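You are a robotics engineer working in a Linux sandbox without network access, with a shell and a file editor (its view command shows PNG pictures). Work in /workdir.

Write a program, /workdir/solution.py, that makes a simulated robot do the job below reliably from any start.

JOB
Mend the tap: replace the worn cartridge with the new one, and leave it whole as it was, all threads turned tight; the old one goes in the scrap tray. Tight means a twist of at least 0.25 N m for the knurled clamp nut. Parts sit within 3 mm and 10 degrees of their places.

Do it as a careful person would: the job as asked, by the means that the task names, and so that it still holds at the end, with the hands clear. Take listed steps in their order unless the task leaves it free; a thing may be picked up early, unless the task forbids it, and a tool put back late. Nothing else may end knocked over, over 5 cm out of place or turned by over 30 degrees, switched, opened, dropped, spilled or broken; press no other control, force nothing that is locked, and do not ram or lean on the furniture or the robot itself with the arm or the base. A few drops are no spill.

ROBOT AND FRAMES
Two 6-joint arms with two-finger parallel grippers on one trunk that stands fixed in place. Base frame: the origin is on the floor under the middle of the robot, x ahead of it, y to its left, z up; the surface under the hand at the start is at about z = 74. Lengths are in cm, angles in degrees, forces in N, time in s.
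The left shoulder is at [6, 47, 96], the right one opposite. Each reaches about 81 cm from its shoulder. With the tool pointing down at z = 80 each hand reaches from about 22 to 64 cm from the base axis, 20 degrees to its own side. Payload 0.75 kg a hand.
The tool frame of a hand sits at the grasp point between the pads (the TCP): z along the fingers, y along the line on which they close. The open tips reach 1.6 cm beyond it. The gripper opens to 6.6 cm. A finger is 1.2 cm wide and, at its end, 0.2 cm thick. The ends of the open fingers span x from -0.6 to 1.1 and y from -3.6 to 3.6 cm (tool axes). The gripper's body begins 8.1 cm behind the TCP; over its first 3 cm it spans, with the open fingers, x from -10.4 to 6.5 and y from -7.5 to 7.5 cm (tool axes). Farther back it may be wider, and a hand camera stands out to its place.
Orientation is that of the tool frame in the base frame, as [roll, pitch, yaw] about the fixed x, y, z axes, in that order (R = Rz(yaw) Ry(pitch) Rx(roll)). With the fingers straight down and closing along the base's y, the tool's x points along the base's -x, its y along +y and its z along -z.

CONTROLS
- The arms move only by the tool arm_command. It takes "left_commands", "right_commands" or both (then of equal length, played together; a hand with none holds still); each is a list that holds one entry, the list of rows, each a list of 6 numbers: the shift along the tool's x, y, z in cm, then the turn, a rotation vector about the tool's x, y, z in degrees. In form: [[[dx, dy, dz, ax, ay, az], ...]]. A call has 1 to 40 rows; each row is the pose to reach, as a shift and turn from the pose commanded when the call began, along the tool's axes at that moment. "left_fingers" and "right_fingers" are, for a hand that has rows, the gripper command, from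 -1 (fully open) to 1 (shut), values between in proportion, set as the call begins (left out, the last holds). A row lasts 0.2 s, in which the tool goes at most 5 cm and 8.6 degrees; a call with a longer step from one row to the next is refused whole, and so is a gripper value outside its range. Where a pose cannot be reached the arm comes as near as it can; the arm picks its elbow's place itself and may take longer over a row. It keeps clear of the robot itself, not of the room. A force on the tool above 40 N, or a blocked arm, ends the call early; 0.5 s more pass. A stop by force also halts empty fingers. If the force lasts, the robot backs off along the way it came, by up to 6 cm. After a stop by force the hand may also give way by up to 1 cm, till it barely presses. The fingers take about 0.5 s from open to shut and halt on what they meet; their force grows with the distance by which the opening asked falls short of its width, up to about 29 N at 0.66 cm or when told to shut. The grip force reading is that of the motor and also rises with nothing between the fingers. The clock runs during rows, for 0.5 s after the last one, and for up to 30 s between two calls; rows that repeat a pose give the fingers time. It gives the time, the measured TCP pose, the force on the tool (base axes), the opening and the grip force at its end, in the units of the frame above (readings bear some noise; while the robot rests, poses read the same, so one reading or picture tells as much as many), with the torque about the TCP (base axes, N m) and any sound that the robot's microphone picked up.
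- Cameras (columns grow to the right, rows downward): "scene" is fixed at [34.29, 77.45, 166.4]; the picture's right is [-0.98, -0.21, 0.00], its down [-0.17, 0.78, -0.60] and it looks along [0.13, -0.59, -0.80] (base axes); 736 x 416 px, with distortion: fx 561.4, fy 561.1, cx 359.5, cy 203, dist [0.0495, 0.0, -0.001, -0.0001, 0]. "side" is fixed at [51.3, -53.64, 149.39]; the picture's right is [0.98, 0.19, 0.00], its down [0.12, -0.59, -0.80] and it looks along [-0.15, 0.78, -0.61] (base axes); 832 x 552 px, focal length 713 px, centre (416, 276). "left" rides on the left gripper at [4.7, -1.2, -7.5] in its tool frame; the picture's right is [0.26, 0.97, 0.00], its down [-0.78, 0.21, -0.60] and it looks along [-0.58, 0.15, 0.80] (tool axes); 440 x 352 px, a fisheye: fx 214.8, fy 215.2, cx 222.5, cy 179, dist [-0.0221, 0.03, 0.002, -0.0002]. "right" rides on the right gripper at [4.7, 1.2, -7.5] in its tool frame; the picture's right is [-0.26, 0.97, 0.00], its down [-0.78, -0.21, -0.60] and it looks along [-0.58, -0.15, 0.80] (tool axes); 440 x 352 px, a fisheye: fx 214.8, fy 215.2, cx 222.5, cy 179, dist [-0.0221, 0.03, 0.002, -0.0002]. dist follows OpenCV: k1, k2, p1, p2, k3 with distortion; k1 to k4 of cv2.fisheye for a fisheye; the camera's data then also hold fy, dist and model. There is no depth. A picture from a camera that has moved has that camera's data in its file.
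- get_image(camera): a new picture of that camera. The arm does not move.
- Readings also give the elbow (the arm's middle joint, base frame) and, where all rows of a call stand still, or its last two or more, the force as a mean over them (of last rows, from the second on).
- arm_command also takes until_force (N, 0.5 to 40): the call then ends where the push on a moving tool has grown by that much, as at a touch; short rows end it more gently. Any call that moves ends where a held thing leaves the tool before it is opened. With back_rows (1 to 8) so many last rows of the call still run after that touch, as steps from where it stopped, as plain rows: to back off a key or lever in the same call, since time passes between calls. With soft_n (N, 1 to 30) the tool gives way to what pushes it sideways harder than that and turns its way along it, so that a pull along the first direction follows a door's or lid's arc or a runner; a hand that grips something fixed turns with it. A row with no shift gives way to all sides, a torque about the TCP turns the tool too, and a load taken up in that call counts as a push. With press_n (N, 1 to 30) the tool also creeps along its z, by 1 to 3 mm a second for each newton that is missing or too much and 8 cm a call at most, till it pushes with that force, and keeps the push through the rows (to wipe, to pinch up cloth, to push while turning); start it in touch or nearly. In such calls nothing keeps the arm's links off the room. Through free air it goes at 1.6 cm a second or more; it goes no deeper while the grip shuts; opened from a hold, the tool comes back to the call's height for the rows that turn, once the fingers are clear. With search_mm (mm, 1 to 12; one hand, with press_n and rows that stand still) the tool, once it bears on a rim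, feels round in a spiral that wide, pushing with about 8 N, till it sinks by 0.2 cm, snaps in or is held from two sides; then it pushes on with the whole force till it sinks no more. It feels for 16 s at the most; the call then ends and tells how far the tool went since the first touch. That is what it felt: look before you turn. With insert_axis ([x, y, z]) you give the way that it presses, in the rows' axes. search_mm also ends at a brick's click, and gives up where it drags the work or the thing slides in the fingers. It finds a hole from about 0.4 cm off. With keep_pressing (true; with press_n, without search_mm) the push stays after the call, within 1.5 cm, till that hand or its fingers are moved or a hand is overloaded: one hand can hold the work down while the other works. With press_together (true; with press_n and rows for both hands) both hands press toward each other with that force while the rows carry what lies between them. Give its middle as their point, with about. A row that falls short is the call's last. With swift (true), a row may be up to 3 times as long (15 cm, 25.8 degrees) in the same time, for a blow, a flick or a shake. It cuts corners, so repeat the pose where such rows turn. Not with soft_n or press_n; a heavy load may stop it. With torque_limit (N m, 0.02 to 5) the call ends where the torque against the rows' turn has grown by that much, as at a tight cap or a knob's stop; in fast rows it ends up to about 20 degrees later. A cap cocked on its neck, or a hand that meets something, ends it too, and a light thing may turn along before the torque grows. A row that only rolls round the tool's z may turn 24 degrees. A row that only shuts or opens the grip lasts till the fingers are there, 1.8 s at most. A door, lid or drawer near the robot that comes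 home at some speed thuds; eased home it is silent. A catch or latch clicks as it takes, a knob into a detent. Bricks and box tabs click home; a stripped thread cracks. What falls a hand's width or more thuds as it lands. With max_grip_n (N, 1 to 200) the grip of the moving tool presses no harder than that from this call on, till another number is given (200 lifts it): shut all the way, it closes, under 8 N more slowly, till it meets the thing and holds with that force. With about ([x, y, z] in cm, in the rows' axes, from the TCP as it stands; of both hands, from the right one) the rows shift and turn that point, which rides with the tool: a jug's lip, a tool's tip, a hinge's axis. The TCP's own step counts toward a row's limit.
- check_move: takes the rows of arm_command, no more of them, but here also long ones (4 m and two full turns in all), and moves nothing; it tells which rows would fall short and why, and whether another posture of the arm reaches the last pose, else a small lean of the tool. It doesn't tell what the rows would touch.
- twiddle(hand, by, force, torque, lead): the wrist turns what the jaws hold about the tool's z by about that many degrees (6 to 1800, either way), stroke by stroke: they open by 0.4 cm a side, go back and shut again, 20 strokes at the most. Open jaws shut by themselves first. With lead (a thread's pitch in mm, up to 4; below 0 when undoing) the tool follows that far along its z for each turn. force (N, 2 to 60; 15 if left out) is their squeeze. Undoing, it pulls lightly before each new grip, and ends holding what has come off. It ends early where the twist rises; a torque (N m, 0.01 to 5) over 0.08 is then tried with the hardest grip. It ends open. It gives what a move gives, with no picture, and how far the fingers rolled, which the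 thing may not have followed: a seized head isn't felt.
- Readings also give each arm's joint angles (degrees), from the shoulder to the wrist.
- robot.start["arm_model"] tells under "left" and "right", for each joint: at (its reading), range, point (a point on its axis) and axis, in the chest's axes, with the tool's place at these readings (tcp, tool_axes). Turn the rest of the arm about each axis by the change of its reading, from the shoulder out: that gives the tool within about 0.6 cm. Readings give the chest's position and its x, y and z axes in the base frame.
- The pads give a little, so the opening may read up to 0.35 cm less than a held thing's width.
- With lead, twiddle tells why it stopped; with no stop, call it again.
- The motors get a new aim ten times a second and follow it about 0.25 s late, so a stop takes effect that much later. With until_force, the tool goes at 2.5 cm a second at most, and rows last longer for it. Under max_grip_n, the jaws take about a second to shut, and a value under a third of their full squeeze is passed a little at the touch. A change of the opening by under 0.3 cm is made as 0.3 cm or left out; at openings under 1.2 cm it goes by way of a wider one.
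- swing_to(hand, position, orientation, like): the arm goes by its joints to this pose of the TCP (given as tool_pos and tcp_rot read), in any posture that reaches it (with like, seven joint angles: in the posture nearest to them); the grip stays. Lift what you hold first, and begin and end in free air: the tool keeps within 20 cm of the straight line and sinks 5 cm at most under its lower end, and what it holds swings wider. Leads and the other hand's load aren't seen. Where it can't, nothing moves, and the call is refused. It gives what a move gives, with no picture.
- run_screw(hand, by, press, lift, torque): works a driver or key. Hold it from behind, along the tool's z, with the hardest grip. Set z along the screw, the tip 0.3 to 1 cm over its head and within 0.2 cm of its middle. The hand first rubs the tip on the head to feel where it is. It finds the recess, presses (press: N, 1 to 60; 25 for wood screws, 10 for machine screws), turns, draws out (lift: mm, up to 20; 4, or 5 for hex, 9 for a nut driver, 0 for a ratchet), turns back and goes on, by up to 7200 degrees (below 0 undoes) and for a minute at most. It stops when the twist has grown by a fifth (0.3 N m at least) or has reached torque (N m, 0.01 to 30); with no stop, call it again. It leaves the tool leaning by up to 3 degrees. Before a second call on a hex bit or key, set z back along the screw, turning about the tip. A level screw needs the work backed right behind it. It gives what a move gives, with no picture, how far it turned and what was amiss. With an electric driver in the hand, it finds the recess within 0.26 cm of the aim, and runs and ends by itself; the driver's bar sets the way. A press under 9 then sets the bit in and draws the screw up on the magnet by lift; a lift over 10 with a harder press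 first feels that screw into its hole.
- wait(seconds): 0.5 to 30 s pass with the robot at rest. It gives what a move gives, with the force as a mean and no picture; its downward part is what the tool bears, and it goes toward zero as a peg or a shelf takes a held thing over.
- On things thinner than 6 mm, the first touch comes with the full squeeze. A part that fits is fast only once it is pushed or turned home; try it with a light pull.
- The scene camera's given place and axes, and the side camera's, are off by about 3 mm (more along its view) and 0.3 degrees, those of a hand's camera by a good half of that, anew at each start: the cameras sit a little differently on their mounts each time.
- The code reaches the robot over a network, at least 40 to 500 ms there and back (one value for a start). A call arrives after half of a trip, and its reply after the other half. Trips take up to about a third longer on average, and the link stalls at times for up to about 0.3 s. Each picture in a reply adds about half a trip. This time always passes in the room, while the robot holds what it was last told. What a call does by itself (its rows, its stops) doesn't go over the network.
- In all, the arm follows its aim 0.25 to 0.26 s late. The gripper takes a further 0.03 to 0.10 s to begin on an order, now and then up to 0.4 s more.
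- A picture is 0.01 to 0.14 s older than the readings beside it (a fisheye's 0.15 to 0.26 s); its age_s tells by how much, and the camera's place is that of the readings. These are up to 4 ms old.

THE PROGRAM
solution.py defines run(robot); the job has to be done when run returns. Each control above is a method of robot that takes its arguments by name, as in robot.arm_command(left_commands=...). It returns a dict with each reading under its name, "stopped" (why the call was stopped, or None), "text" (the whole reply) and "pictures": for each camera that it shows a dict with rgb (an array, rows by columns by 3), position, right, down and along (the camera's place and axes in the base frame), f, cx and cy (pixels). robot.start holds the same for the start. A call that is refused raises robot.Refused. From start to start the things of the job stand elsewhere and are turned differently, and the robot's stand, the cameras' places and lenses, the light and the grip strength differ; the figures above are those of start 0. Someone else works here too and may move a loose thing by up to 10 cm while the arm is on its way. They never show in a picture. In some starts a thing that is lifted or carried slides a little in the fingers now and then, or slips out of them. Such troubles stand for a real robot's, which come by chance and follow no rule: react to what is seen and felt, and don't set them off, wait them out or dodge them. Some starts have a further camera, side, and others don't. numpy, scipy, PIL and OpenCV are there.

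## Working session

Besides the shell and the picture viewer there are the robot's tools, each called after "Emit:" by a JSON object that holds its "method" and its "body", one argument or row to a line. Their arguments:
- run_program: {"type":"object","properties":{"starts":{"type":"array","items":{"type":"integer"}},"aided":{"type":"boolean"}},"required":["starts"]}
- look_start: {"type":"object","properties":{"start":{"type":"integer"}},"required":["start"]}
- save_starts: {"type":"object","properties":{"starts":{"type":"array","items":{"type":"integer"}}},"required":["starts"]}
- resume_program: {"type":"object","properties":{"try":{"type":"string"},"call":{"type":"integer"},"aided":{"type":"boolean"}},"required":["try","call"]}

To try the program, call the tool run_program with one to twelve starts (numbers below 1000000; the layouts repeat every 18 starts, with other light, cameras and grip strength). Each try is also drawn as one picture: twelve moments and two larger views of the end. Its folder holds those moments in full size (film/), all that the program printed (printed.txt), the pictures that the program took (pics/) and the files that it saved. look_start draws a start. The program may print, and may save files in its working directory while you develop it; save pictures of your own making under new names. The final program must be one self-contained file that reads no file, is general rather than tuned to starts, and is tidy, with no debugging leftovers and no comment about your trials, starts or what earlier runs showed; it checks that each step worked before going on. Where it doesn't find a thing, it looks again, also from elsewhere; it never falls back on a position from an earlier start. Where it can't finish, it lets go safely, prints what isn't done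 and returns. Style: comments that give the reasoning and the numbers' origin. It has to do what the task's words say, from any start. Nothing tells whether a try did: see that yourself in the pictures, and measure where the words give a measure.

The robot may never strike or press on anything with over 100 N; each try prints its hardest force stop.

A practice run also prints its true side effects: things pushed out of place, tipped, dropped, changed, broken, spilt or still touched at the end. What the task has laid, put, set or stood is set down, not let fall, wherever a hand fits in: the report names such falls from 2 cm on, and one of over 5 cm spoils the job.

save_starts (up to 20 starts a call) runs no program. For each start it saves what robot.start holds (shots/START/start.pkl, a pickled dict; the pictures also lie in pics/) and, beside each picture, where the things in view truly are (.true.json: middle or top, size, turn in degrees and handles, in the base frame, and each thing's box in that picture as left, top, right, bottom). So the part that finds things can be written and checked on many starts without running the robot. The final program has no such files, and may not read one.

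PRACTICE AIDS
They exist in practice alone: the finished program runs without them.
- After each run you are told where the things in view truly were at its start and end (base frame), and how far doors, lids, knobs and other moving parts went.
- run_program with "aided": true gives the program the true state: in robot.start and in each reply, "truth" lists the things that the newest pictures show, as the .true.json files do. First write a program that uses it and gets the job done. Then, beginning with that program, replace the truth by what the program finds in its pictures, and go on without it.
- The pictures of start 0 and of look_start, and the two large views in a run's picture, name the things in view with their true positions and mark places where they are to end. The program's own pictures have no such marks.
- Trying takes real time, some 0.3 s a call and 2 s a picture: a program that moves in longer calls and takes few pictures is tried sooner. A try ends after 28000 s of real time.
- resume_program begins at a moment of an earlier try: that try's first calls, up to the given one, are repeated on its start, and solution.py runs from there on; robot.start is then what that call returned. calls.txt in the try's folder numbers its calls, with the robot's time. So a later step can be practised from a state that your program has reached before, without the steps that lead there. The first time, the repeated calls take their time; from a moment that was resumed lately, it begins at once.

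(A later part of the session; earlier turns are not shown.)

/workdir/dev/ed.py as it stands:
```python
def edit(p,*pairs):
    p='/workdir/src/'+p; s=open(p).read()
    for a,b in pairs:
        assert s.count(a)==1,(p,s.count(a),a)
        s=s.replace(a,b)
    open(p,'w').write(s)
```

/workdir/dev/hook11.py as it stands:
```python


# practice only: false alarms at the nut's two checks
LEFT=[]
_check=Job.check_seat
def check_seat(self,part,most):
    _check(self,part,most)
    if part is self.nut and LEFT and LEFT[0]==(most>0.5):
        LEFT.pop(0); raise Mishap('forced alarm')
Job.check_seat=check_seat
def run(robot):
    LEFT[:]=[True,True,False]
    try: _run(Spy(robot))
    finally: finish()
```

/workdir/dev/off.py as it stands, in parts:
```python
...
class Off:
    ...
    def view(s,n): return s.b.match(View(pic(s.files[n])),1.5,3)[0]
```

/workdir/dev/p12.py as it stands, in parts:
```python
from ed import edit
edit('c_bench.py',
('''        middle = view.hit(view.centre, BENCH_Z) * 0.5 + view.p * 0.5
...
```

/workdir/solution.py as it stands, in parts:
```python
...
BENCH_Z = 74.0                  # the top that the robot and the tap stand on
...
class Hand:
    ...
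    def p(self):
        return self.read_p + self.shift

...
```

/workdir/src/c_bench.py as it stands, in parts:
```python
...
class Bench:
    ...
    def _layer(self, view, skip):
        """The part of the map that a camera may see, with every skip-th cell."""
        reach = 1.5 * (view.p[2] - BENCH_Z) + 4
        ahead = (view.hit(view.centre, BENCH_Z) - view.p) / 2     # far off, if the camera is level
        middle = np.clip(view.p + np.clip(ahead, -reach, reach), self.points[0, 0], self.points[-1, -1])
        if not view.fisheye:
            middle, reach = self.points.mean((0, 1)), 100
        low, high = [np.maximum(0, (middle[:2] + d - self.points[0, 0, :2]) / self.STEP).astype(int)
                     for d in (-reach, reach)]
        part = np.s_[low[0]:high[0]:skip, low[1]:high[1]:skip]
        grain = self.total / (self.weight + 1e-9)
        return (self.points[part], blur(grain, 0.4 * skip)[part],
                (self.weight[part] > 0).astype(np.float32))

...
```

```bash
cd /workdir; wc -l runs/048_start82/trace.txt; cut -c1-220 runs/048_start82/trace.txt | tail -90; cat runs/048_start82/printed.txt | tail -30 | cut -c1-200
```

```text
354 runs/048_start82/trace.txt
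    press 30 up  3s d [-0.05  0.05  4.97] F [ 1.4 -0.8 -4. ] | anchored d [-0.08  0.08 -0.2 ] F [ 5.3 -5.   0.3] foot [49.41 15.99 92.07] w 4.84
> stand_aside clamp nut n 608 t 1145 wall 1422
    fit 80 clamp nu q 0.93 [37.01 39.58 93.61] d [-0.11  0.07  0.11] tilt 1.8 yaw -63.7 T [36.0, 39.0] y120 t2 z93.4
    fit 80 clamp nu q 0.93 [37.05 39.59 93.6 ] d [-0.08  0.08  0.1 ] tilt 2.0 yaw -63.7 T [36.0, 39.0] y120 t2 z93.4
> set_down clamp nut n 611 t 1152 wall 1434
    press 3   5s d [-0.03  0.   -1.58] F [1.4 0.2 0.8] | anchored d [-0.13  0.05  0.  ] F [-0.5 -0.5 -2.2] foot [34.04 40.01 74.53] w 4.84
    press 3   5s d [ 0.24 -0.06 -0.58] F [ 2.1 -0.1  4.1] | anchored d [-0.05  0.01  0.  ] F [-0.5  0.5 -0.8] foot [34.25 39.96 73.95] w 4.84
    fit 81 clamp nu q 0.92 [34.19 39.74 74.01] d [-0.06 -0.21  0.01] tilt 0.0 yaw -63.1 T [33.1, 39.2] y120 t0 z74.0
    fit 82 pressure q 0.75 [49.76 15.62 86.65] d [-0.05 -0.01  0.04] tilt 0.2 yaw -0.7 T [49.0, 15.0] y-81 t1 z86.6
> pick_up clamp nut n 623 t 1178 wall 1468
    fit 83 clamp nu q 0.99 [34.19 39.75 74.02] d [0.   0.01 0.02] tilt 0.1 yaw -63.1 T [33.1, 39.2] y120 t0 z74.0
    fit 84 clamp nu q 0.87 [34.19 39.62 74.08] d [-0.   -0.13  0.07] tilt 0.2 yaw -63.1 T [33.1, 39.2] y120 t0 z74.0
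    grip left 0 calls 8 w 4.84 j6 1 held [0.32 0.01 2.17] F [ 1.1 -0.9  8.9]
> put_on clamp nut n 636 t 1199 wall 1488
    fit 85 clamp nu q 0.91 [49.52 15.85 92.21] d [-0.03 -0.02  0.09] tilt 0.8 yaw 6.9 T [48.7, 15.2] y-170 t1 z92.2
    fit 85 clamp nu q 0.93 [49.5  15.83 92.23] d [-0.05 -0.05  0.12] tilt 1.0 yaw 6.9 T [48.7, 15.2] y-170 t1 z92.2
    press 4   3s d [ 0.04  0.   -2.1 ] F [-2.   1.7  8.8] | anchored d [-0.02  0.01  0.  ] F [ 8.8 -5.3  4.2] foot [49.83 15.64 86.03] w 4.86
> check_seat clamp nut n 647 t 1219 wall 1519
    fit 86 clamp nu q 0.88 [49.8  15.64 86.14] d [-0.01  0.01  0.11] tilt 0.2 yaw 5.7 T [49.0, 15.0] y-171 t0 z86.1
> screw_on n 649 t 1221 wall 1521
    roll -320.8 -> -320.2 Mz 0.05 p [49.76 15.66 88.01] F [-2.5  1.8  1.2] w 4.86
    roll -320.0 -> -319.7 Mz 0.06 p [49.77 15.65 87.78] F [-2.8  2.   1.4] w 4.91
    roll -319.4 -> -318.7 Mz 0.05 p [49.75 15.69 87.57] F [-0.5  0.6  2.1] w 4.95
    roll -319.9 -> -319.1 Mz 0.07 p [49.75 15.68 87.39] F [-2.6  0.9  2.1] w 4.95
   STOP 675 stopped in row 14 (left hand): the torque grew by the amount asked
    roll -319.7 -> -189.1 Mz -0.11 p [49.84 15.64 87.22] F [ 1.4 -0.9  0.8] w 4.88
    roll -3.0 -> -0.1 Mz 0.29 p [49.83 15.63 87.23] F [ -0.5   0.1 -11.9] w 4.84
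    roll -1.8 -> -0.3 Mz 0.51 p [49.84 15.63 87.22] F [ 7.3 -5.9 -5.2] w 4.84
> check_seat clamp nut n 681 t 1293 wall 1615
    fit 88 clamp nu q 0.79 [49.88 15.64 85.56] d [ 0.07  0.   -0.57] tilt 0.1 yaw 5.7 T [49.0, 15.0] y-176 t0 z85.5
> pick_up shroud n 683 t 1294 wall 1618
    fit 89 shroud q 0.80 [35.86 25.57 74.06] d [0.   0.02 0.06] tilt 0.1 yaw -89.6 T [34.9, 25.0] y180 t0 z74.0
    fit 90 shroud q 0.74 [35.86 25.58 74.06] d [0.   0.01 0.01] tilt 0.3 yaw -89.6 T [34.9, 25.0] y180 t0 z74.0
    grip left 0 calls 8 w 5.48 j6 1 held [0.17 0.   2.49] F [-0.8 -0.3  6.3]
> put_on shroud n 696 t 1312 wall 1634
    fit 91 shroud q 0.64 [49.8  15.57 93.72] d [-0.04 -0.03  0.04] tilt 2.2 yaw 3.2 T [49.0, 15.0] y-87 t2 z93.6
    fit 91 shroud q 0.80 [49.75 15.48 93.81] d [-0.1  -0.12  0.13] tilt 1.6 yaw 3.1 T [49.0, 15.0] y-87 t2 z93.6
    press 4   4s d [ 0.12  0.12 -0.76] F [0.  0.  6.9] | anchored d [-0.01  0.02  0.  ] F [ 7.3 -6.3  4.4] foot [50.   15.77 88.  ] w 5.5
   STOP 707 stopped in row 2 (left hand): it sank and bears again, or is held from two sides
    press 7  {'search_mm': 4} 5s d [-0.11 -0.14 -0.78] F [-0.3 -1.1  4.4] | anchored d [-0.02  0.01  0.  ] F [ 5.4 -4.2  2.6] foot [49.89 15.63 87.22] w 5.5
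    press 7  {'search_mm': 4} 18s d [-0.08  0.02 -0.26] F [-5.8  0.3  9.4] | anchored d [-0.01  0.01  0.  ] F [ 6.7 -4.1  4. ] foot [49.87 15.53 86.97] w 5.5
the shroud did not find its way in; trying again
> recover shroud n 710 t 1354 wall 1716
    press 30 up  4s d [-0.02  0.1   4.8 ] F [ 1.5 -0.5 -3.2] | anchored d [-0.1   0.07 -0.11] F [ 5.1 -2.8  0.7] foot [49.69 15.74 91.66] w 5.5
> stand_aside shroud n 712 t 1358 wall 1721
    fit 92 shroud q 0.53 [38.78 24.41 93.  ] d [ 0.17 -0.12 -0.06] tilt 1.4 yaw -88.9 T [37.7, 23.8] y-174 t8 z92.4
    fit 92 shroud q 0.77 [38.66 24.51 92.94] d [ 0.06 -0.02 -0.12] tilt 5.9 yaw -89.1 T [37.7, 23.8] y-174 t8 z92.4
> set_down shroud n 714 t 1362 wall 1728
    press 3   5s d [ 0.   -0.01 -2.01] F [ 0.2 -0.9  2.2] | anchored d [-0.14  0.01 -0.05] F [ 3.2 -2.3 -1.6] foot [35.86 25.97 74.18] w 5.43
    fit 93 shroud q 0.82 [35.43 25.92 74.06] d [-0.42 -0.04  0.06] tilt 0.3 yaw -88.6 T [34.4, 25.4] y-175 t0 z74.0
> retrieve shroud n 720 t 1374 wall 1744
> seek shroud n 720 t 1374 wall 1744
    fit 94 shroud q 0.87 [35.43 25.93 74.05] d [-0.01  0.    0.05] tilt 0.3 yaw 0.0 T [34.4, 25.4] y-175 t0 z74.0
    fit 94 shroud-INV q 0.48 [35.44 25.8  73.98] d [ 0.   -0.13 -0.02] tilt 0.1 yaw 0.0 T [34.4, 25.4] y-175 t0 z74.0
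    lying 94 shroud q 0.50 [38.15 19.48 76.81] head -145 T [34.4, 25.4] y-175 t0 z74.0
> pick_up shroud n 722 t 1376 wall 1748
    fit 95 shroud q 0.83 [35.43 25.92 74.06] d [ 0.   -0.01  0.06] tilt 0.3 yaw 0.0 T [34.4, 25.4] y-175 t0 z74.0
    fit 96 shroud q 0.75 [35.41 25.86 74.09] d [-0.01 -0.06  0.02] tilt 0.2 yaw -0.0 T [34.4, 25.4] y-175 t0 z74.0
    grip left 0 calls 8 w 5.43 j6 2 held [0.28 0.   2.55] F [-0.2  0.5  3.5]
> put_on shroud n 733 t 1389 wall 1761
   STOP 734 stopped in row 5 (left hand): the held thing left the tool
the shroud slipped; trying again
> recover shroud n 734 t 1391 wall 1763
> retrieve shroud n 737 t 1395 wall 1765
> seek shroud n 737 t 1395 wall 1765
    fit 97 shroud q 0.39 [38.77 32.08 73.99] d [ 3.88  5.87 -0.01] tilt 0.2 yaw -0.0 T [34.4, 25.4] y-175 t0 z74.0
    fit 97 shroud-INV q 0.38 [40.83 26.67 74.  ] d [5.94 0.47 0.  ] tilt 0.1 yaw 0.0 T [34.4, 25.4] y-175 t0 z74.0
    lying 97 shroud q 0.50 [37.71 19.52 76.76] head -145 T [34.4, 25.4] y-175 t0 z74.0
    fit 98 shroud q 0.31 [39.72 18.05 74.01] d [ 1.77 -1.64  0.01] tilt 0.1 yaw 0.0 T [34.4, 25.4] y-175 t0 z74.0
    fit 98 shroud-INV q 0.28 [38.43 17.46 74.  ] d [ 0.48 -2.23  0.  ] tilt 0.0 yaw -0.0 T [34.4, 25.4] y-175 t0 z74.0
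    lying 98 shroud q 0.44 [39.77 19.81 76.71] head 4 T [34.4, 25.4] y-175 t0 z74.0
    fit 99 shroud q 0.37 [39.91 17.69 74.01] d [ 0.43 -2.1   0.01] tilt 0.0 yaw -0.0 T [34.4, 25.4] y-175 t0 z74.0
    fit 99 shroud-INV q 0.00 [41.33 20.72 74.  ] d [ 1.85  0.93 -0.  ] tilt 0.2 yaw -0.0 T [34.4, 25.4] y-175 t0 z74.0
    lying 99 shroud q 0.39 [40.18 19.75 76.76] head -4 T [34.4, 25.4] y-175 t0 z74.0
    changes [(53, 23), (25, 32), (42, 34), (56, -8), (64, 31)]
    fit 100 shroud q 0.00 [53.6  20.59 73.99] d [ 0.6  -2.41 -0.01] tilt 0.1 yaw 0.0 T [34.4, 25.4] y-175 t0 z74.0
    fit 100 shroud-INV q 0.00 [54.81 20.08 74.01] d [ 1.81 -2.92  0.01] tilt 0.1 yaw -0.0 T [34.4, 25.4] y-175 t0 z74.0
    lying 100 shroud q 0.00 [46.43 19.41 76.64] head -180 T [34.4, 25.4] y-175 t0 z74.0
    fit 101 shroud q 0.50 [25.38 30.31 73.97] d [-0.12 -2.19 -0.03] tilt 0.2 yaw 0.0 T [34.4, 25.4] y-175 t0 z74.0
    fit 101 shroud-INV q 0.79 [25.26 30.68 74.  ] d [-0.24 -1.82  0.  ] tilt 0.6 yaw 0.0 T [34.4, 25.4] y-175 t0 z74.0
    lying 101 shroud q 0.57 [21.17 27.43 76.74] head -171 T [34.4, 25.4] y-175 t0 z74.0
    fit 102 shroud q 0.53 [25.46 30.63 74.02] d [ 0.19 -0.04  0.02] tilt 0.1 yaw 0.0 T [34.4, 25.4] y-175 t0 z74.0
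    fit 102 shroud-INV q 0.82 [25.22 30.61 74.02] d [-0.06 -0.06  0.02] tilt 0.5 yaw 0.0 T [34.4, 25.4] y-175 t0 z74.0
    lying 102 shroud q 0.50 [25.96 29.99 76.72] head -101 T [34.4, 25.4] y-175 t0 z74.0
> turn_over shroud n 757 t 1439 wall 1812
> pick_up shroud n 757 t 1439 wall 1812
    fit 103 shroud-INV q 0.85 [25.21 30.61 74.02] d [-0.01  0.    0.02] tilt 0.4 yaw 0.0 T [34.4, 25.4] y-175 t0 z74.0
    fit 104 shroud-INV q 0.75 [25.22 30.44 73.98] d [ 0.01 -0.18 -0.04] tilt 1.1 yaw -0.0 T [34.4, 25.4] y-175 t0 z74.0
    grip left 0 calls 8 w 5.43 j6 2 held [0.34 0.   2.44] F [-0.2  1.3  6.4]
wall 1863 {'arm_command': (613, 1572), 'get_image': (109, 95), 'swing_to': (56, 70)}
                ~^^^^^^^^^^^^^
  File "solution.py", line 1975, in recover
    self.retrieve(part)
    ~~~~~~~~~~~~~^^^^^^
  File "solution.py", line 2171, in g
    try: return f(self,*a,**k)
                ~^^^^^^^^^^^^^
  File "solution.py", line 1884, in retrieve
    self.turn_over(part)
    ~~~~~~~~~~~~~~^^^^^^
  File "solution.py", line 2171, in g
    try: return f(self,*a,**k)
                ~^^^^^^^^^^^^^
  File "solution.py", line 1855, in turn_over
    view, frame = taker.look(), swing(R[:, 2], UP)
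                  ~~~~~~~~~~^^
  File "solution.py", line 2176, in look2
    v=look(self,*a,tag=TAG[0],**k)
  File "solution.py", line 2098, in look
    v = _look(self, *a, **k); d = self.robot.pic
  File "solution.py", line 613, in look
    found, self.score = self.bench.match(view, 0.6, 2)
                        ~~~~~~~~~~~~~~~~^^^^^^^^^^^^^^
  File "solution.py", line 475, in match
    view, score = self._refine(view, picture, self._layer(view, skip), scales, 7, prior)
                  ~~~~~~~~~~~~^^^^^^^^^^^^^^^^^^^^^^^^^^^^^^^^^^^^^^^^^^^^^^^^^^^^^^^^^^
  File "solution.py", line 409, in _refine
    cell = points[1, 0, 0] - points[0, 0, 0]
           ~~~~~~^^^^^^^^^
IndexError: index 1 is out of bounds for axis 0 with size 0
```

```bash
cd /workdir/dev; cat > p13.py <<'EOF'
from ed import edit
edit('c_bench.py',
('''        reach = 1.5 * (view.p[2] - BENCH_Z) + 4
''','''        reach = 1.5 * abs(view.p[2] - BENCH_Z) + 4
'''))
EOF
python3 p13.py; rm -rf src_v10; cp -r ../src src_v10; ./mk.sh hook.py hook2.py hook11.py; awk 'length>107' ../src/*.py
```

```text
2250 ../solution.py
        fits = [(0, *part.fit(view, foot, R, 0.25, 0.3, 1.5)), (0.1, *part.fit(view, foot, R, 1.0, 1.5, 6))]
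```

Emit:
{"method": "run_program", "body": {
  "starts": [82,90],
  "aided": true
}}

```text
start 82: the program ran to its end; ended at 1766 s after 901 calls; force stops 0; side effects: none; picture: runs/049_start82/film.png
truly, at the start (base frame, cm): new cartridge middle [55.1, -5.8, 77.6], turned -132.0 degrees; chrome shroud middle [49.0, 15.0, 87.0], turned -90.0 degrees; tap lever middle [52.6, 15.0, 90.2], turned -90.0 degrees; mixer scrap top [54.4, -19.0, 74.4], turned -94.0 degrees; scrap tray middle [54.4, -19.0, 75.2], turned -94.0 degrees
truly, at the end (base frame, cm): new cartridge middle [48.9, 15.0, 86.9], turned -90.0 degrees; chrome shroud middle [49.0, 15.0, 87.1], turned -93.0 degrees; tap lever middle [52.5, 14.9, 90.3], turned -92.0 degrees; worn cartridge middle [54.8, -18.8, 78.0], turned 134.0 degrees; mixer scrap top [54.4, -19.0, 74.4], turned -94.0 degrees
something was in the way of the lever; trying again
something was in the way of the lever; trying again
something was in the way of the lever; trying again
something was in the way of the lever; trying again
the lever slipped; trying again
the lever is not between the fingers; trying again
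the new cartridge slipped; trying again
forced alarm; trying again
forced alarm; trying again
forced alarm; trying again
The tap is mended, and the worn cartridge is in the scrap tray.

start 90: the program ran to its end; ended at 1798 s after 847 calls; force stops 0; side effects: none; picture: runs/049_start90/film.png
truly, at the start (base frame, cm): new cartridge middle [35.6, -4.1, 77.6], turned 40.0 degrees; chrome shroud middle [49.0, 25.0, 87.0], turned -90.0 degrees; tap lever middle [52.6, 25.0, 90.2], turned -90.0 degrees; mixer scrap top [37.2, 12.4, 74.4], turned -74.0 degrees
truly, at the end (base frame, cm): new cartridge middle [48.9, 25.0, 86.9], turned -92.0 degrees; chrome shroud middle [49.0, 25.0, 87.0], turned -93.0 degrees; tap lever middle [52.6, 25.0, 90.2], turned -90.0 degrees; worn cartridge middle [37.4, 12.4, 78.0], turned 160.0 degrees; mixer scrap top [37.2, 12.4, 74.4], turned -74.0 degrees
the clamp nut does not stand where it was; trying again
forced alarm; trying again
forced alarm; trying again
forced alarm; trying again
The tap is mended, and the worn cartridge is in the scrap tray.
```

```bash
cd /workdir; cut -c1-220 runs/049_start82/trace.txt | head -150
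```

```text
> survey n 0 t 0 wall 0
    tray [ 55.07 -18.    74.  ] T [54.4, -19.0] y-94 t0 z74.0
> take_off lever n 20 t 49 wall 61
    fit 6 lever q 0.79 [49.86 15.76 88.77] d [-0.01  0.08 -0.13] tilt 0.4 yaw -0.2 T [52.6, 15.0] y-90 t0 z88.9
    grip left 0 calls 9 w 4.07 j6 36 held [0.19 0.   2.05] F [-4.   2.8  3.7]
    press 30 up  4s d [ 0.08 -0.04  4.77] F [-2.9  2.1 -2.8] | anchored d [-0.12  0.04 -0.29] F [ 5.1 -4.5  0.2] foot [49.79 15.75 93.39] w 4.07
> stand_aside lever n 34 t 76 wall 89
    fit 7 lever q 0.44 [45.18 34.   93.39] d [ 0.17 -0.17  0.08] tilt 0.3 yaw -0.5 T [47.7, 33.6] y-90 t22 z89.1
    fit 7 lever q 0.52 [45.89 34.28 92.4 ] d [ 0.88  0.12 -0.9 ] tilt 3.6 yaw -0.4 T [47.7, 33.6] y-90 t22 z89.1
    fit 7 lever q 0.52 [45.58 33.89 93.12] d [-0.54 -0.27  0.52] tilt 4.4 yaw -0.4 T [47.7, 33.6] y-90 t22 z89.1
    fit 7 lever q 0.54 [45.99 34.22 92.26] d [ 0.42  0.05 -0.13] tilt 0.9 yaw -0.5 T [47.7, 33.6] y-90 t22 z89.1
    fit 7 lever q 0.47 [45.76 34.13 92.26] d [ 1.35 -0.06 -0.13] tilt 5.8 yaw -0.5 T [47.7, 33.6] y-90 t22 z89.1
    fit 7 lever q 0.51 [45.16 33.9  93.33] d [ 1.29 -0.29  0.72] tilt 5.8 yaw -0.6 T [47.7, 33.6] y-90 t22 z89.1
> set_down lever n 36 t 79 wall 97
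    press 3   5s d [ 0.03 -0.05 -1.03] F [-0.5  1.   4.6] | anchored d [-0.01  0.   -0.01] F [ 2.8 -0.9  1.7] foot [42.12 34.03 75.22] w 4.07
    press 3   5s d [ 0.07 -0.03 -0.02] F [ 1.5 -0.6  3.8] | anchored d [0. 0. 0.] F [ 3.6 -1.7  0.4] foot [42.2  33.99 75.2 ] w 4.07
    fit 8 lever q 0.43 [43.12 34.11 74.02] d [1.12 0.11 0.02] tilt 0.2 yaw -0.2 T [44.9, 33.4] y-90 t13 z72.4
something was in the way of the lever; trying again
> recover lever n 42 t 93 wall 117
> stand_aside lever n 42 t 93 wall 117
    fit 9 lever q 0.55 [38.82 26.45 93.78] d [0.12 0.   0.05] tilt 0.3 yaw 0.4 T [41.5, 26.0] y-89 t13 z90.8
    fit 9 lever q 0.56 [39.03 26.5  93.32] d [ 0.32  0.05 -0.4 ] tilt 0.2 yaw 0.4 T [41.5, 26.0] y-89 t13 z90.8
    fit 9 lever q 0.56 [39.47 26.64 92.47] d [-0.3   0.19 -0.65] tilt 3.9 yaw 0.4 T [41.5, 26.0] y-89 t13 z90.8
    fit 9 lever q 0.58 [39.36 26.74 92.27] d [ 0.1   0.29 -0.58] tilt 7.0 yaw 0.4 T [41.5, 26.0] y-89 t13 z90.8
    fit 9 lever q 0.78 [38.81 26.64 92.78] d [0.67 0.18 0.04] tilt 12.7 yaw 0.4 T [41.5, 26.0] y-89 t13 z90.8
    fit 9 lever q 0.79 [38.78 26.63 92.83] d [ 1.18  0.18 -0.08] tilt 12.9 yaw 0.4 T [41.5, 26.0] y-89 t13 z90.8
> set_down lever n 45 t 99 wall 129
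    press 3   5s d [-0.02  0.01 -0.91] F [ 0.1 -0.1  3.9] | anchored d [-0.01  0.    0.  ] F [ 2.5 -2.2 -1.3] foot [36.09 25.92 75.27] w 4.07
    press 3   5s d [-0.02  0.   -0.04] F [ 0.3 -0.2  5.4] | anchored d [0. 0. 0.] F [ 0.5 -1.4  1. ] foot [36.07 25.92 75.23] w 4.07
    fit 10 lever q 0.38 [36.71 25.98 74.  ] d [ 0.71 -0.02  0.  ] tilt 0.3 yaw -0.3 T [38.6, 25.3] y-90 t12 z72.5
something was in the way of the lever; trying again
> recover lever n 51 t 114 wall 150
> stand_aside lever n 51 t 114 wall 150
    fit 11 lever q 0.45 [54.77 33.9  94.25] d [-0.01 -0.06 -0.01] tilt 0.1 yaw 0.4 T [57.5, 33.8] y-89 t12 z91.5
    fit 11 lever q 0.54 [55.14 34.   93.51] d [ 0.36  0.04 -0.74] tilt 4.0 yaw 0.4 T [57.5, 33.8] y-89 t12 z91.5
    fit 11 lever q 0.62 [55.23 34.25 92.89] d [-0.57  0.27 -0.81] tilt 7.5 yaw 0.6 T [57.5, 33.8] y-89 t12 z91.5
    fit 11 lever q 0.62 [55.22 34.22 92.9 ] d [-0.1   0.23 -0.52] tilt 7.2 yaw 0.5 T [57.5, 33.8] y-89 t12 z91.5
    fit 11 lever q 0.71 [54.86 34.2  93.25] d [0.63 0.23 0.01] tilt 10.6 yaw 0.6 T [57.5, 33.8] y-89 t12 z91.5
    fit 11 lever q 0.70 [54.79 34.19 93.3 ] d [ 1.1   0.23 -0.07] tilt 11.4 yaw 0.6 T [57.5, 33.8] y-89 t12 z91.5
> set_down lever n 54 t 121 wall 163
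    press 3   5s d [-0.01 -0.01 -1.21] F [-1.1  0.9  3.6] | anchored d [-0.01  0.    0.  ] F [ 1.6 -1.   0.2] foot [52.22 34.16 75.24] w 4.07
    press 3   5s d [ 0.14 -0.04 -0.03] F [-1.9  1.8  3.9] | anchored d [0. 0. 0.] F [ 0.9 -0.2  0.1] foot [52.37 34.12 75.21] w 4.07
    fit 12 lever q 0.48 [53.04 34.34 74.  ] d [ 1.04  0.34 -0.  ] tilt 0.4 yaw -1.2 T [55.0, 33.8] y-90 t10 z72.7
something was in the way of the lever; trying again
> recover lever n 60 t 137 wall 183
> stand_aside lever n 60 t 137 wall 183
    fit 13 lever q 0.49 [39.02 42.25 93.31] d [ 0.03 -0.04 -0.06] tilt 0.1 yaw -0.1 T [41.6, 42.0] y-89 t12 z90.6
    fit 13 lever q 0.57 [39.42 42.52 92.29] d [ 0.43  0.24 -1.07] tilt 4.8 yaw -0.1 T [41.6, 42.0] y-89 t12 z90.6
    fit 13 lever q 0.61 [39.36 42.57 92.19] d [-0.64  0.28 -0.61] tilt 2.4 yaw -0.1 T [41.6, 42.0] y-89 t12 z90.6
    fit 13 lever q 0.73 [39.19 42.59 92.28] d [-0.33  0.29 -0.24] tilt 9.4 yaw -0.0 T [41.6, 42.0] y-89 t12 z90.6
    fit 13 lever q 0.80 [39.11 42.57 92.34] d [ 0.69  0.28 -0.02] tilt 10.2 yaw 0.0 T [41.6, 42.0] y-89 t12 z90.6
    fit 13 lever q 0.77 [39.03 42.55 92.4 ] d [ 1.14  0.28 -0.11] tilt 11.4 yaw 0.0 T [41.6, 42.0] y-89 t12 z90.6
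> set_down lever n 63 t 143 wall 195
    press 3   5s d [-0.05  0.01 -0.95] F [-0.9  0.2  3.8] | anchored d [-0.06  0.    0.01] F [-0.5 -0.4 -0.6] foot [35.98 42.03 75.15] w 4.07
    press 3   5s d [ 0.02  0.   -0.01] F [-1.1  0.2  4.8] | anchored d [-0.01  0.    0.  ] F [ 0.6 -0.6  0.2] foot [35.99 42.03 75.14] w 4.07
    fit 14 lever q 0.49 [36.65 42.11 73.99] d [ 0.65  0.11 -0.01] tilt 0.4 yaw -1.2 T [38.5, 41.5] y-90 t11 z72.6
something was in the way of the lever; trying again
> recover lever n 69 t 158 wall 214
> stand_aside lever n 69 t 158 wall 214
    fit 15 lever q 0.47 [48.68 43.98 93.92] d [-0.01 -0.03 -0.02] tilt 0.1 yaw 0.4 T [51.3, 43.9] y-88 t11 z91.3
    fit 15 lever q 0.68 [48.82 44.3  93.02] d [ 0.13  0.3  -0.91] tilt 4.2 yaw 0.5 T [51.3, 43.9] y-88 t11 z91.3
    fit 15 lever q 0.57 [49.31 44.47 92.46] d [-0.42  0.44 -0.93] tilt 4.4 yaw 0.5 T [51.3, 43.9] y-88 t11 z91.3
    fit 15 lever q 0.65 [48.85 44.33 92.98] d [-0.39  0.3  -0.12] tilt 4.5 yaw 0.5 T [51.3, 43.9] y-88 t11 z91.3
    fit 15 lever q 0.77 [48.81 44.34 92.95] d [0.69 0.34 0.03] tilt 9.8 yaw 0.6 T [51.3, 43.9] y-88 t11 z91.3
    fit 15 lever q 0.79 [48.71 44.33 93.02] d [ 1.15  0.36 -0.04] tilt 11.0 yaw 0.7 T [51.3, 43.9] y-88 t11 z91.3
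> set_down lever n 72 t 164 wall 225
   STOP 73 stopped in row 8 (left hand): the held thing left the tool
the lever slipped; trying again
> recover lever n 73 t 169 wall 230
> retrieve lever n 76 t 173 wall 235
> seek lever n 76 t 173 wall 235
    fit 16 lever q 0.00 [47.36 44.14 74.  ] d [0. 0. 0.] tilt 0.0 yaw 0.0 T [36.7, 52.2] y-105 t180 z74.0
    fit 16 lever q 0.00 [47.36 44.14 74.  ] d [0. 0. 0.] tilt 0.0 yaw 0.0 T [36.7, 52.2] y-105 t180 z74.0
    fit 16 lever-INV q 0.39 [50.71 39.95 74.  ] d [ 3.35 -4.19  0.  ] tilt 0.0 yaw -76.0 T [36.7, 52.2] y-105 t180 z74.0
    changes [(41, 53), (55, 28), (64, 30)]
    fit 17 lever q 0.00 [41.5 53.  74. ] d [0. 0. 0.] tilt 0.0 yaw 0.0 T [36.7, 52.2] y-105 t180 z74.0
    fit 17 lever q 0.00 [41.5 53.  74. ] d [0. 0. 0.] tilt 0.0 yaw 0.0 T [36.7, 52.2] y-105 t180 z74.0
    fit 17 lever-INV q 0.80 [41.3  51.81 73.97] d [-0.2  -1.19 -0.03] tilt 0.1 yaw 164.0 T [36.7, 52.2] y-105 t180 z74.0
> turn_over lever n 84 t 187 wall 249
> pick_up lever n 84 t 187 wall 249
    fit 18 lever-INV q 0.93 [41.26 51.73 73.98] d [-0.04 -0.07 -0.02] tilt 0.1 yaw 164.0 T [36.7, 52.2] y-105 t180 z74.0
    fit 19 lever-INV q 0.31 [41.42 51.7  73.98] d [ 0.16 -0.03 -0.  ] tilt 0.0 yaw 164.0 T [32.1, 48.8] y-113 t180 z74.0
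    grip left 0 calls 7 w 6.56 j6 -113 held None F [-1.  -0.9  2.1]
the lever is not between the fingers; trying again
> recover lever n 96 t 203 wall 264
> retrieve lever n 97 t 205 wall 265
> seek lever n 97 t 205 wall 265
    fit 20 lever q 0.00 [41.26 51.73 74.  ] d [0. 0. 0.] tilt 0.0 yaw 0.0 T [32.1, 48.8] y-113 t180 z74.0
    fit 20 lever q 0.00 [41.26 51.73 74.  ] d [0. 0. 0.] tilt 0.0 yaw 0.0 T [32.1, 48.8] y-113 t180 z74.0
    fit 20 lever-INV q 0.31 [36.56 47.95 74.  ] d [-4.7  -3.79 -0.  ] tilt 0.0 yaw 118.0 T [32.1, 48.8] y-113 t180 z74.0
    changes [(37, 48), (55, 28), (64, 30)]
    fit 21 lever q 0.00 [37.  48.5 74. ] d [0. 0. 0.] tilt 0.0 yaw 0.0 T [32.1, 48.8] y-113 t180 z74.0
    fit 21 lever q 0.00 [37.  48.5 74. ] d [0. 0. 0.] tilt 0.0 yaw 0.0 T [32.1, 48.8] y-113 t180 z74.0
    fit 21 lever-INV q 0.84 [36.55 47.94 74.  ] d [-0.45 -0.56  0.  ] tilt 0.1 yaw 156.0 T [32.1, 48.8] y-113 t180 z74.0
> pick_up lever n 108 t 224 wall 284
    fit 22 lever-INV q 0.81 [36.57 47.93 73.97] d [ 0.02 -0.   -0.03] tilt 0.2 yaw 156.0 T [32.1, 48.8] y-113 t180 z74.0
    fit 23 lever-INV q 0.83 [36.6  47.97 73.95] d [ 0.03  0.04 -0.01] tilt 0.3 yaw 156.0 T [32.1, 48.8] y-113 t180 z74.0
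    grip left 15 calls 8 w 4.11 j6 -65 held [0.58 0.01 2.92] F [-2.9  0.1  3.9]
> stand_aside lever n 121 t 245 wall 304
    fit 24 lever-INV q 0.74 [32.73 32.49 93.33] d [ 0.02 -0.01 -0.06] tilt 2.0 yaw -173.7 T [28.0, 31.5] y-83 t178 z93.2
    fit 24 lever-INV q 0.78 [32.77 32.5  93.32] d [ 0.07 -0.   -0.08] tilt 2.4 yaw -173.7 T [28.0, 31.5] y-83 t178 z93.2
> set_down lever n 124 t 251 wall 314
    press 3   5s d [-0.05  0.   -1.59] F [0.8 0.  1.7] | anchored d [-0.01  0.02 -0.01] F [ 1.4 -0.8 -2.4] foot [30.6  34.   74.91] w 4.11
    press 3   5s d [ 0.1  -0.1  -1.17] F [-2.7  2.4  9.6] | anchored d [ 0.    0.01 -0.01] F [ 1.1 -1.2  0.4] foot [30.72 33.89 73.73] w 4.11
    fit 25 lever-INV q 0.93 [30.41 33.81 73.97] d [-0.32 -0.08 -0.03] tilt 0.1 yaw -174.2 T [25.7, 32.8] y-85 t180 z74.0
> seek lever n 132 t 268 wall 334
    fit 26 lever q 0.00 [30.41 33.81 74.  ] d [0. 0. 0.] tilt 0.0 yaw 0.0 T [25.7, 32.8] y-85 t180 z74.0
    fit 26 lever q 0.00 [30.41 33.81 74.  ] d [0. 0. 0.] tilt 0.0 yaw 0.0 T [25.7, 32.8] y-85 t180 z74.0
    fit 26 lever-INV q 0.96 [30.38 33.78 73.99] d [-0.03 -0.04 -0.01] tilt 0.0 yaw -176.0 T [25.7, 32.8] y-85 t180 z74.0
> turn_over lever n 134 t 270 wall 337
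> pick_up lever n 134 t 270 wall 337
    fit 27 lever-INV q 0.92 [30.4  33.79 73.99] d [ 0.02  0.01 -0.01] tilt 0.1 yaw -174.0 T [25.7, 32.8] y-85 t180 z74.0
    fit 28 lever-INV q 0.70 [30.39 33.66 73.95] d [-0.   -0.13 -0.04] tilt 0.3 yaw -174.0 T [25.7, 32.8] y-85 t180 z74.0
    grip left 0 calls 8 w 4.07 j6 -56 held [0.45 0.   2.92] F [-2.7  1.2  1.6]
    fit 30 lever q 0.89 [ 0.05 -0.25  0.17] d [ 0.05 -0.25  0.17] tilt 0.4 yaw 4.3 T [36.4, -1.5] y162 t92 z95.0
    fit 31 lever q 0.79 [ 0.01 -0.04 -0.04] d [ 0.01 -0.04 -0.04] tilt 0.5 yaw 4.2 T [36.4, -1.5] y162 t92 z95.0
    fit 32 lever q 0.78 [-0.01 -0.02  0.01] d [-0.01 -0.02  0.01] tilt 0.1 yaw 4.6 T [36.4, -1.5] y161 t92 z95.0
> stand_aside lever n 177 t 355 wall 447
    fit 33 lever q 0.72 [35.35  4.27 94.12] d [ 0.14 -0.   -0.09] tilt 0.4 yaw 56.9 T [36.3, 6.4] y-32 t2 z94.0
    fit 33 lever q 0.87 [35.33  4.25 94.11] d [ 0.12 -0.02 -0.09] tilt 2.5 yaw 56.9 T [36.3, 6.4] y-32 t2 z94.0
> set_down lever n 179 t 359 wall 454
    press 3   5s d [ 0.    0.02 -2.75] F [-1.7 -3.8  6.6] | anchored d [-0.01  0.    0.01] F [2.9 4.3 0.4] foot [34.18  2.28 73.88] w 4.09
    fit 34 lever q 0.81 [34.2   2.36 73.94] d [ 0.02  0.08 -0.06] tilt 0.3 yaw 57.1 T [35.2, 4.4] y-33 t0 z74.0
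> seek lever n 185 t 371 wall 469
      look 35 left score 0.77 [ 1.55 -0.18 -0.48] [ 2.36  0.97 -0.19]
    fit 35 lever q 0.66 [34.35  2.23 73.96] d [ 0.15 -0.14 -0.04] tilt 0.1 yaw 55.3 T [35.2, 4.4] y-33 t0 z74.0
> pick_up lever n 190 t 391 wall 485
    fit 36 lever q 0.67 [34.22  2.25 73.96] d [-0.13  0.02 -0.04] tilt 0.2 yaw 56.7 T [35.2, 4.4] y-33 t0 z74.0
    fit 37 lever q 0.93 [34.22  2.36 73.94] d [ 0.    0.11 -0.03] tilt 0.1 yaw 56.5 T [35.2, 4.4] y-33 t0 z74.0
    grip left 0 calls 9 w 4.07 j6 114 held [0.27 0.   2.06] F [ 0.8 -0.5  7.5]
> stand_aside lever n 206 t 412 wall 504
    fit 38 lever q 0.76 [49.14 43.81 94.17] d [ 0.11 -0.04 -0.02] tilt 0.6 yaw -1.4 T [51.6, 43.3] y-90 t2 z94.1
    fit 38 lever q 0.81 [49.11 43.88 94.21] d [0.07 0.02 0.02] tilt 2.4 yaw -1.4 T [51.6, 43.3] y-90 t2 z94.1
> set_down lever n 210 t 424 wall 521
    press 3   5s d [-0.03  0.   -2.05] F [ 0.2 -0.5  1.2] | anchored d [-0.01  0.03 -0.02] F [ 2.8 -0.3 -0.9] foot [46.05 44.07 74.2 ] w 4.07
    fit 39 lever q 0.76 [45.91 43.89 73.98] d [-0.13 -0.17 -0.02] tilt 0.1 yaw -1.6 T [48.4, 43.3] y-91 t0 z74.0
> take_off shroud n 216 t 436 wall 536
    fit 40 shroud q 0.77 [49.84 15.67 85.1 ] d [-0.04 -0.   -0.  ] tilt 0.5 yaw -0.0 T [49.0, 15.0] y-90 t0 z85.1
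    grip left 0 calls 6 w 5.48 j6 91 held [ 0.27 -0.    2.49] F [-3.2  1.6  2.3]
    press 30 up  4s d [-0.13  0.08  3.93] F [ 1.2 -0.8 -2.9] | anchored d [-0.14  0.1  -0.2 ] F [ 5.8 -4.  -0.2] foot [49.48 15.92 88.83] w 5.48
> stand_aside shroud n 228 t 457 wall 558
    fit 41 shroud q 0.80 [32.87 32.73 93.27] d [-0.02  0.02 -0.04] tilt 0.6 yaw -83.1 T [31.8, 32.1] y-173 t1 z93.2
    fit 41 shroud q 0.80 [32.88 32.72 93.26] d [-0.01 -0.   -0.05] tilt 0.4 yaw -83.1 T [31.8, 32.1] y-173 t1 z93.2
> set_down shroud n 231 t 462 wall 567
    press 3   5s d [ 0.02 -0.01 -1.36] F [ 2.  -0.1  1.2] | anchored d [-0.02  0.02 -0.01] F [ 0.3  0.3 -1.4] foot [30.06 34.02 74.67] w 5.48
    press 3   5s d [ 0.02  0.01 -0.67] F [-0.9  0.6  4.9] | anchored d [0. 0. 0.] F [ 0.8 -0.8  1. ] foot [30.08 34.03 74.  ] w 5.48
    fit 42 shroud q 0.88 [29.91 33.85 74.04] d [-0.17 -0.18  0.04] tilt 0.3 yaw -82.8 T [28.8, 33.2] y-174 t0 z74.0
> take_off clamp nut n 239 t 480 wall 588
    fit 43 clamp nu q 0.80 [49.82 15.68 85.49] d [-0.03  0.01 -0.01] tilt 0.2 yaw -0.0 T [49.0, 15.0] y-90 t0 z85.5
    roll 320.0 -> 319.4 Mz -0.06 p [49.77 15.71 87.48] F [-1.3  0.5  4.2] w 4.91
```

```bash
cd /workdir/dev; cat srcload.py; cat lg.py; ls ../runs/*/log.pkl | wc -l; ls ../runs/*/log.pkl | sed 's/.*runs\///; s/_start.*//' | sort | uniq -c; grep -n "new cartridge slipped" -B12 -A25 ../runs/049_start82/trace.txt | cut -c1-200
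```

```text
import glob as _g
exec(''.join(open(f).read() for f in sorted(_g.glob('/workdir/src/*.py'))))
np.set_printoptions(precision=2, suppress=True, linewidth=200)
"""lg.py RUN i j k ...: sheet of the logged hand pictures, with the fits drawn"""
import sys,pickle,glob,numpy as np,cv2
exec(open('/workdir/dev/srcload.py').read())
run=sys.argv[1]; L=pickle.load(open(glob.glob(f'/workdir/runs/{run}*/log.pkl')[0],'rb'))
out='v/a.png'; ims=[]
for i in map(int,sys.argv[2:]):
    e=L[i]; v=View(e['pic']).placed(e['cp'],e['cR']); im=cv2.resize(v.rgb,None,fx=1.45,fy=1.45,interpolation=cv2.INTER_CUBIC).copy()
    cv2.putText(im,'%d %s'%(i,e['tag']),(5,15),0,0.5,(255,255,0),1); ims.append(im)
n=min(3,len(ims))
while len(ims)%n: ims.append(ims[0]*0)
cv2.imwrite('/workdir/'+out,np.vstack([np.hstack(ims[k:k+n]) for k in range(0,len(ims),n)])[...,::-1])
150
      1 002
      1 003
      1 004
      3 005
      1 006
      1 007
      1 008
      1 009
      1 011
      1 012
      1 013
      1 014
      1 015
      1 016
      1 017
      1 018
      1 019
      1 020
      1 021
      1 022
      1 023
      1 024
      3 025
      4 026
     12 027
     12 028
      4 029
      6 030
      6 031
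      6 032
      6 033
     12 036
      5 038
      4 040
     12 041
      1 043
     12 044
     12 045
      4 047
      3 048
      2 049
195-> set_down worn cartridge n 345 t 702 wall 799
196-    press 3   5s d [ 0.17  0.1  -2.5 ] F [0.9 0.6 5.8] | anchored d [0.   0.01 0.01] F [5.5 3.6 1.3] foot [ 55.32 -17.93  74.5 ] w 2.05
197-    fit 56 worn car q 0.80 [ 55.36 -17.96  74.37] d [ 0.03 -0.03 -0.03] tilt 0.3 yaw -135.2 T [54.8, -18.8] y134 t0 z74.4
198-    tray [ 55.29 -18.04  74.  ] T [54.4, -19.0] y-94 t0 z74.0
199-> read_notch n 351 t 713 wall 811
200-    mark -179.4 clarity 3.8
201-    mark 179.3 clarity 4.2
202-> pick_up new cartridge n 361 t 738 wall 834
203-    fit 59 new cart q 0.81 [55.86 -5.16 74.01] d [0.36 0.09 0.01] tilt 0.3 yaw -0.0 T [55.1, -5.8] y-132 t0 z74.0
204-    fit 60 new cart q 0.66 [55.84 -5.16 74.13] d [-0.02  0.    0.12] tilt 0.3 yaw 0.0 T [55.1, -5.8] y-132 t0 z74.0
205-    grip right 25 calls 8 w 2.07 j6 -1 held [ 2.34 -0.01  5.19] F [-0.9 -0.9  4. ]
206-   STOP 375 stopped in row 5 (right hand): the held thing left the tool
207:the new cartridge slipped; trying again
208-> recover new cartridge n 375 t 767 wall 860
209-> retrieve new cartridge n 378 t 771 wall 864
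210-> seek new cartridge n 378 t 771 wall 864
211-    fit 61 new cart q 0.77 [55.47 -5.6  73.98] d [ 0.27 -0.12 -0.02] tilt 0.1 yaw 0.0 T [54.6, -6.3] y-124 t0 z74.0
212-    lying 61 new cart q 0.00 [56.74 -5.38 75.93] head 36 T [54.6, -6.3] y-124 t0 z74.0
213-> pick_up new cartridge n 380 t 772 wall 868
214-    fit 62 new cart q 0.70 [55.5  -5.6  73.97] d [ 0.03 -0.   -0.03] tilt 0.1 yaw 0.0 T [54.6, -6.3] y-124 t0 z74.0
215-    fit 63 new cart q 0.61 [55.41 -5.55 74.07] d [-0.09  0.05  0.1 ] tilt 0.3 yaw 0.0 T [54.6, -6.3] y-124 t0 z74.0
216-    grip left 42 calls 9 w 2.05 j6 1 held [3.5  0.03 4.53] F [-0.7  0.4  4.2]
217-> stand_aside new cartridge n 396 t 807 wall 898
218-    fit 64 new cart q 0.60 [52.74 53.47 90.11] d [0.02 0.02 0.05] tilt 3.2 yaw 26.5 T [51.6, 52.8] y-98 t3 z89.9
219-    fit 64 new cart q 0.62 [53.31 53.31 90.08] d [ 0.59 -0.14  0.02] tilt 3.2 yaw 26.5 T [51.6, 52.8] y-98 t3 z89.9
220-    fit 64 new cart q 0.50 [54.99 52.57 89.38] d [-0.49  0.15 -0.38] tilt 22.7 yaw 28.6 T [51.6, 52.8] y-98 t3 z89.9
221-    fit 64 new cart q 0.57 [53.53 53.3  90.28] d [-0.6   0.36  1.07] tilt 11.1 yaw 27.1 T [51.6, 52.8] y-98 t3 z89.9
222-    fit 64 new cart q 0.59 [51.86 53.78 90.27] d [ 0.62 -0.24  0.96] tilt 16.5 yaw 27.8 T [51.6, 52.8] y-98 t3 z89.9
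223-    fit 64 new cart q 0.56 [50.04 54.24 91.19] d [ 0.12 -0.26  1.23] tilt 35.4 yaw 33.2 T [51.6, 52.8] y-98 t3 z89.9
224-> set_down new cartridge n 399 t 818 wall 915
225-    press 3   5s d [ 0.07  0.04 -1.74] F [ 1.1 -0.1  5.1] | anchored d [-0.03  0.    0.  ] F [ 2.   0.2 -1. ] foot [50.2  54.06 74.41] w 2.05
226-    press 3   5s d [ 0.23  0.08 -0.02] F [-0.5  0.1  5.1] | anchored d [0.01 0.   0.  ] F [ 2.5  0.6 -3. ] foot [50.55 54.16 74.4 ] w 2.05
227-    fit 65 new cart q 0.66 [49.92 53.77 73.99] d [-0.63 -0.39 -0.01] tilt 0.1 yaw 26.1 T [48.6, 53.4] y-99 t0 z74.0
228-    lying 65 new cart q 0.00 [48.23 52.96 75.96] head -168 T [48.6, 53.4] y-99 t0 z74.0
229-> seek new cartridge n 407 t 836 wall 937
230-    fit 66 new cart q 0.80 [49.88 53.73 74.01] d [-0.04 -0.05  0.01] tilt 0.6 yaw -0.0 T [48.6, 53.4] y-99 t0 z74.0
231-    lying 66 new cart q 0.00 [49.62 51.87 75.74] head -93 T [48.6, 53.4] y-99 t0 z74.0
232-> pick_up new cartridge n 411 t 845 wall 948
```

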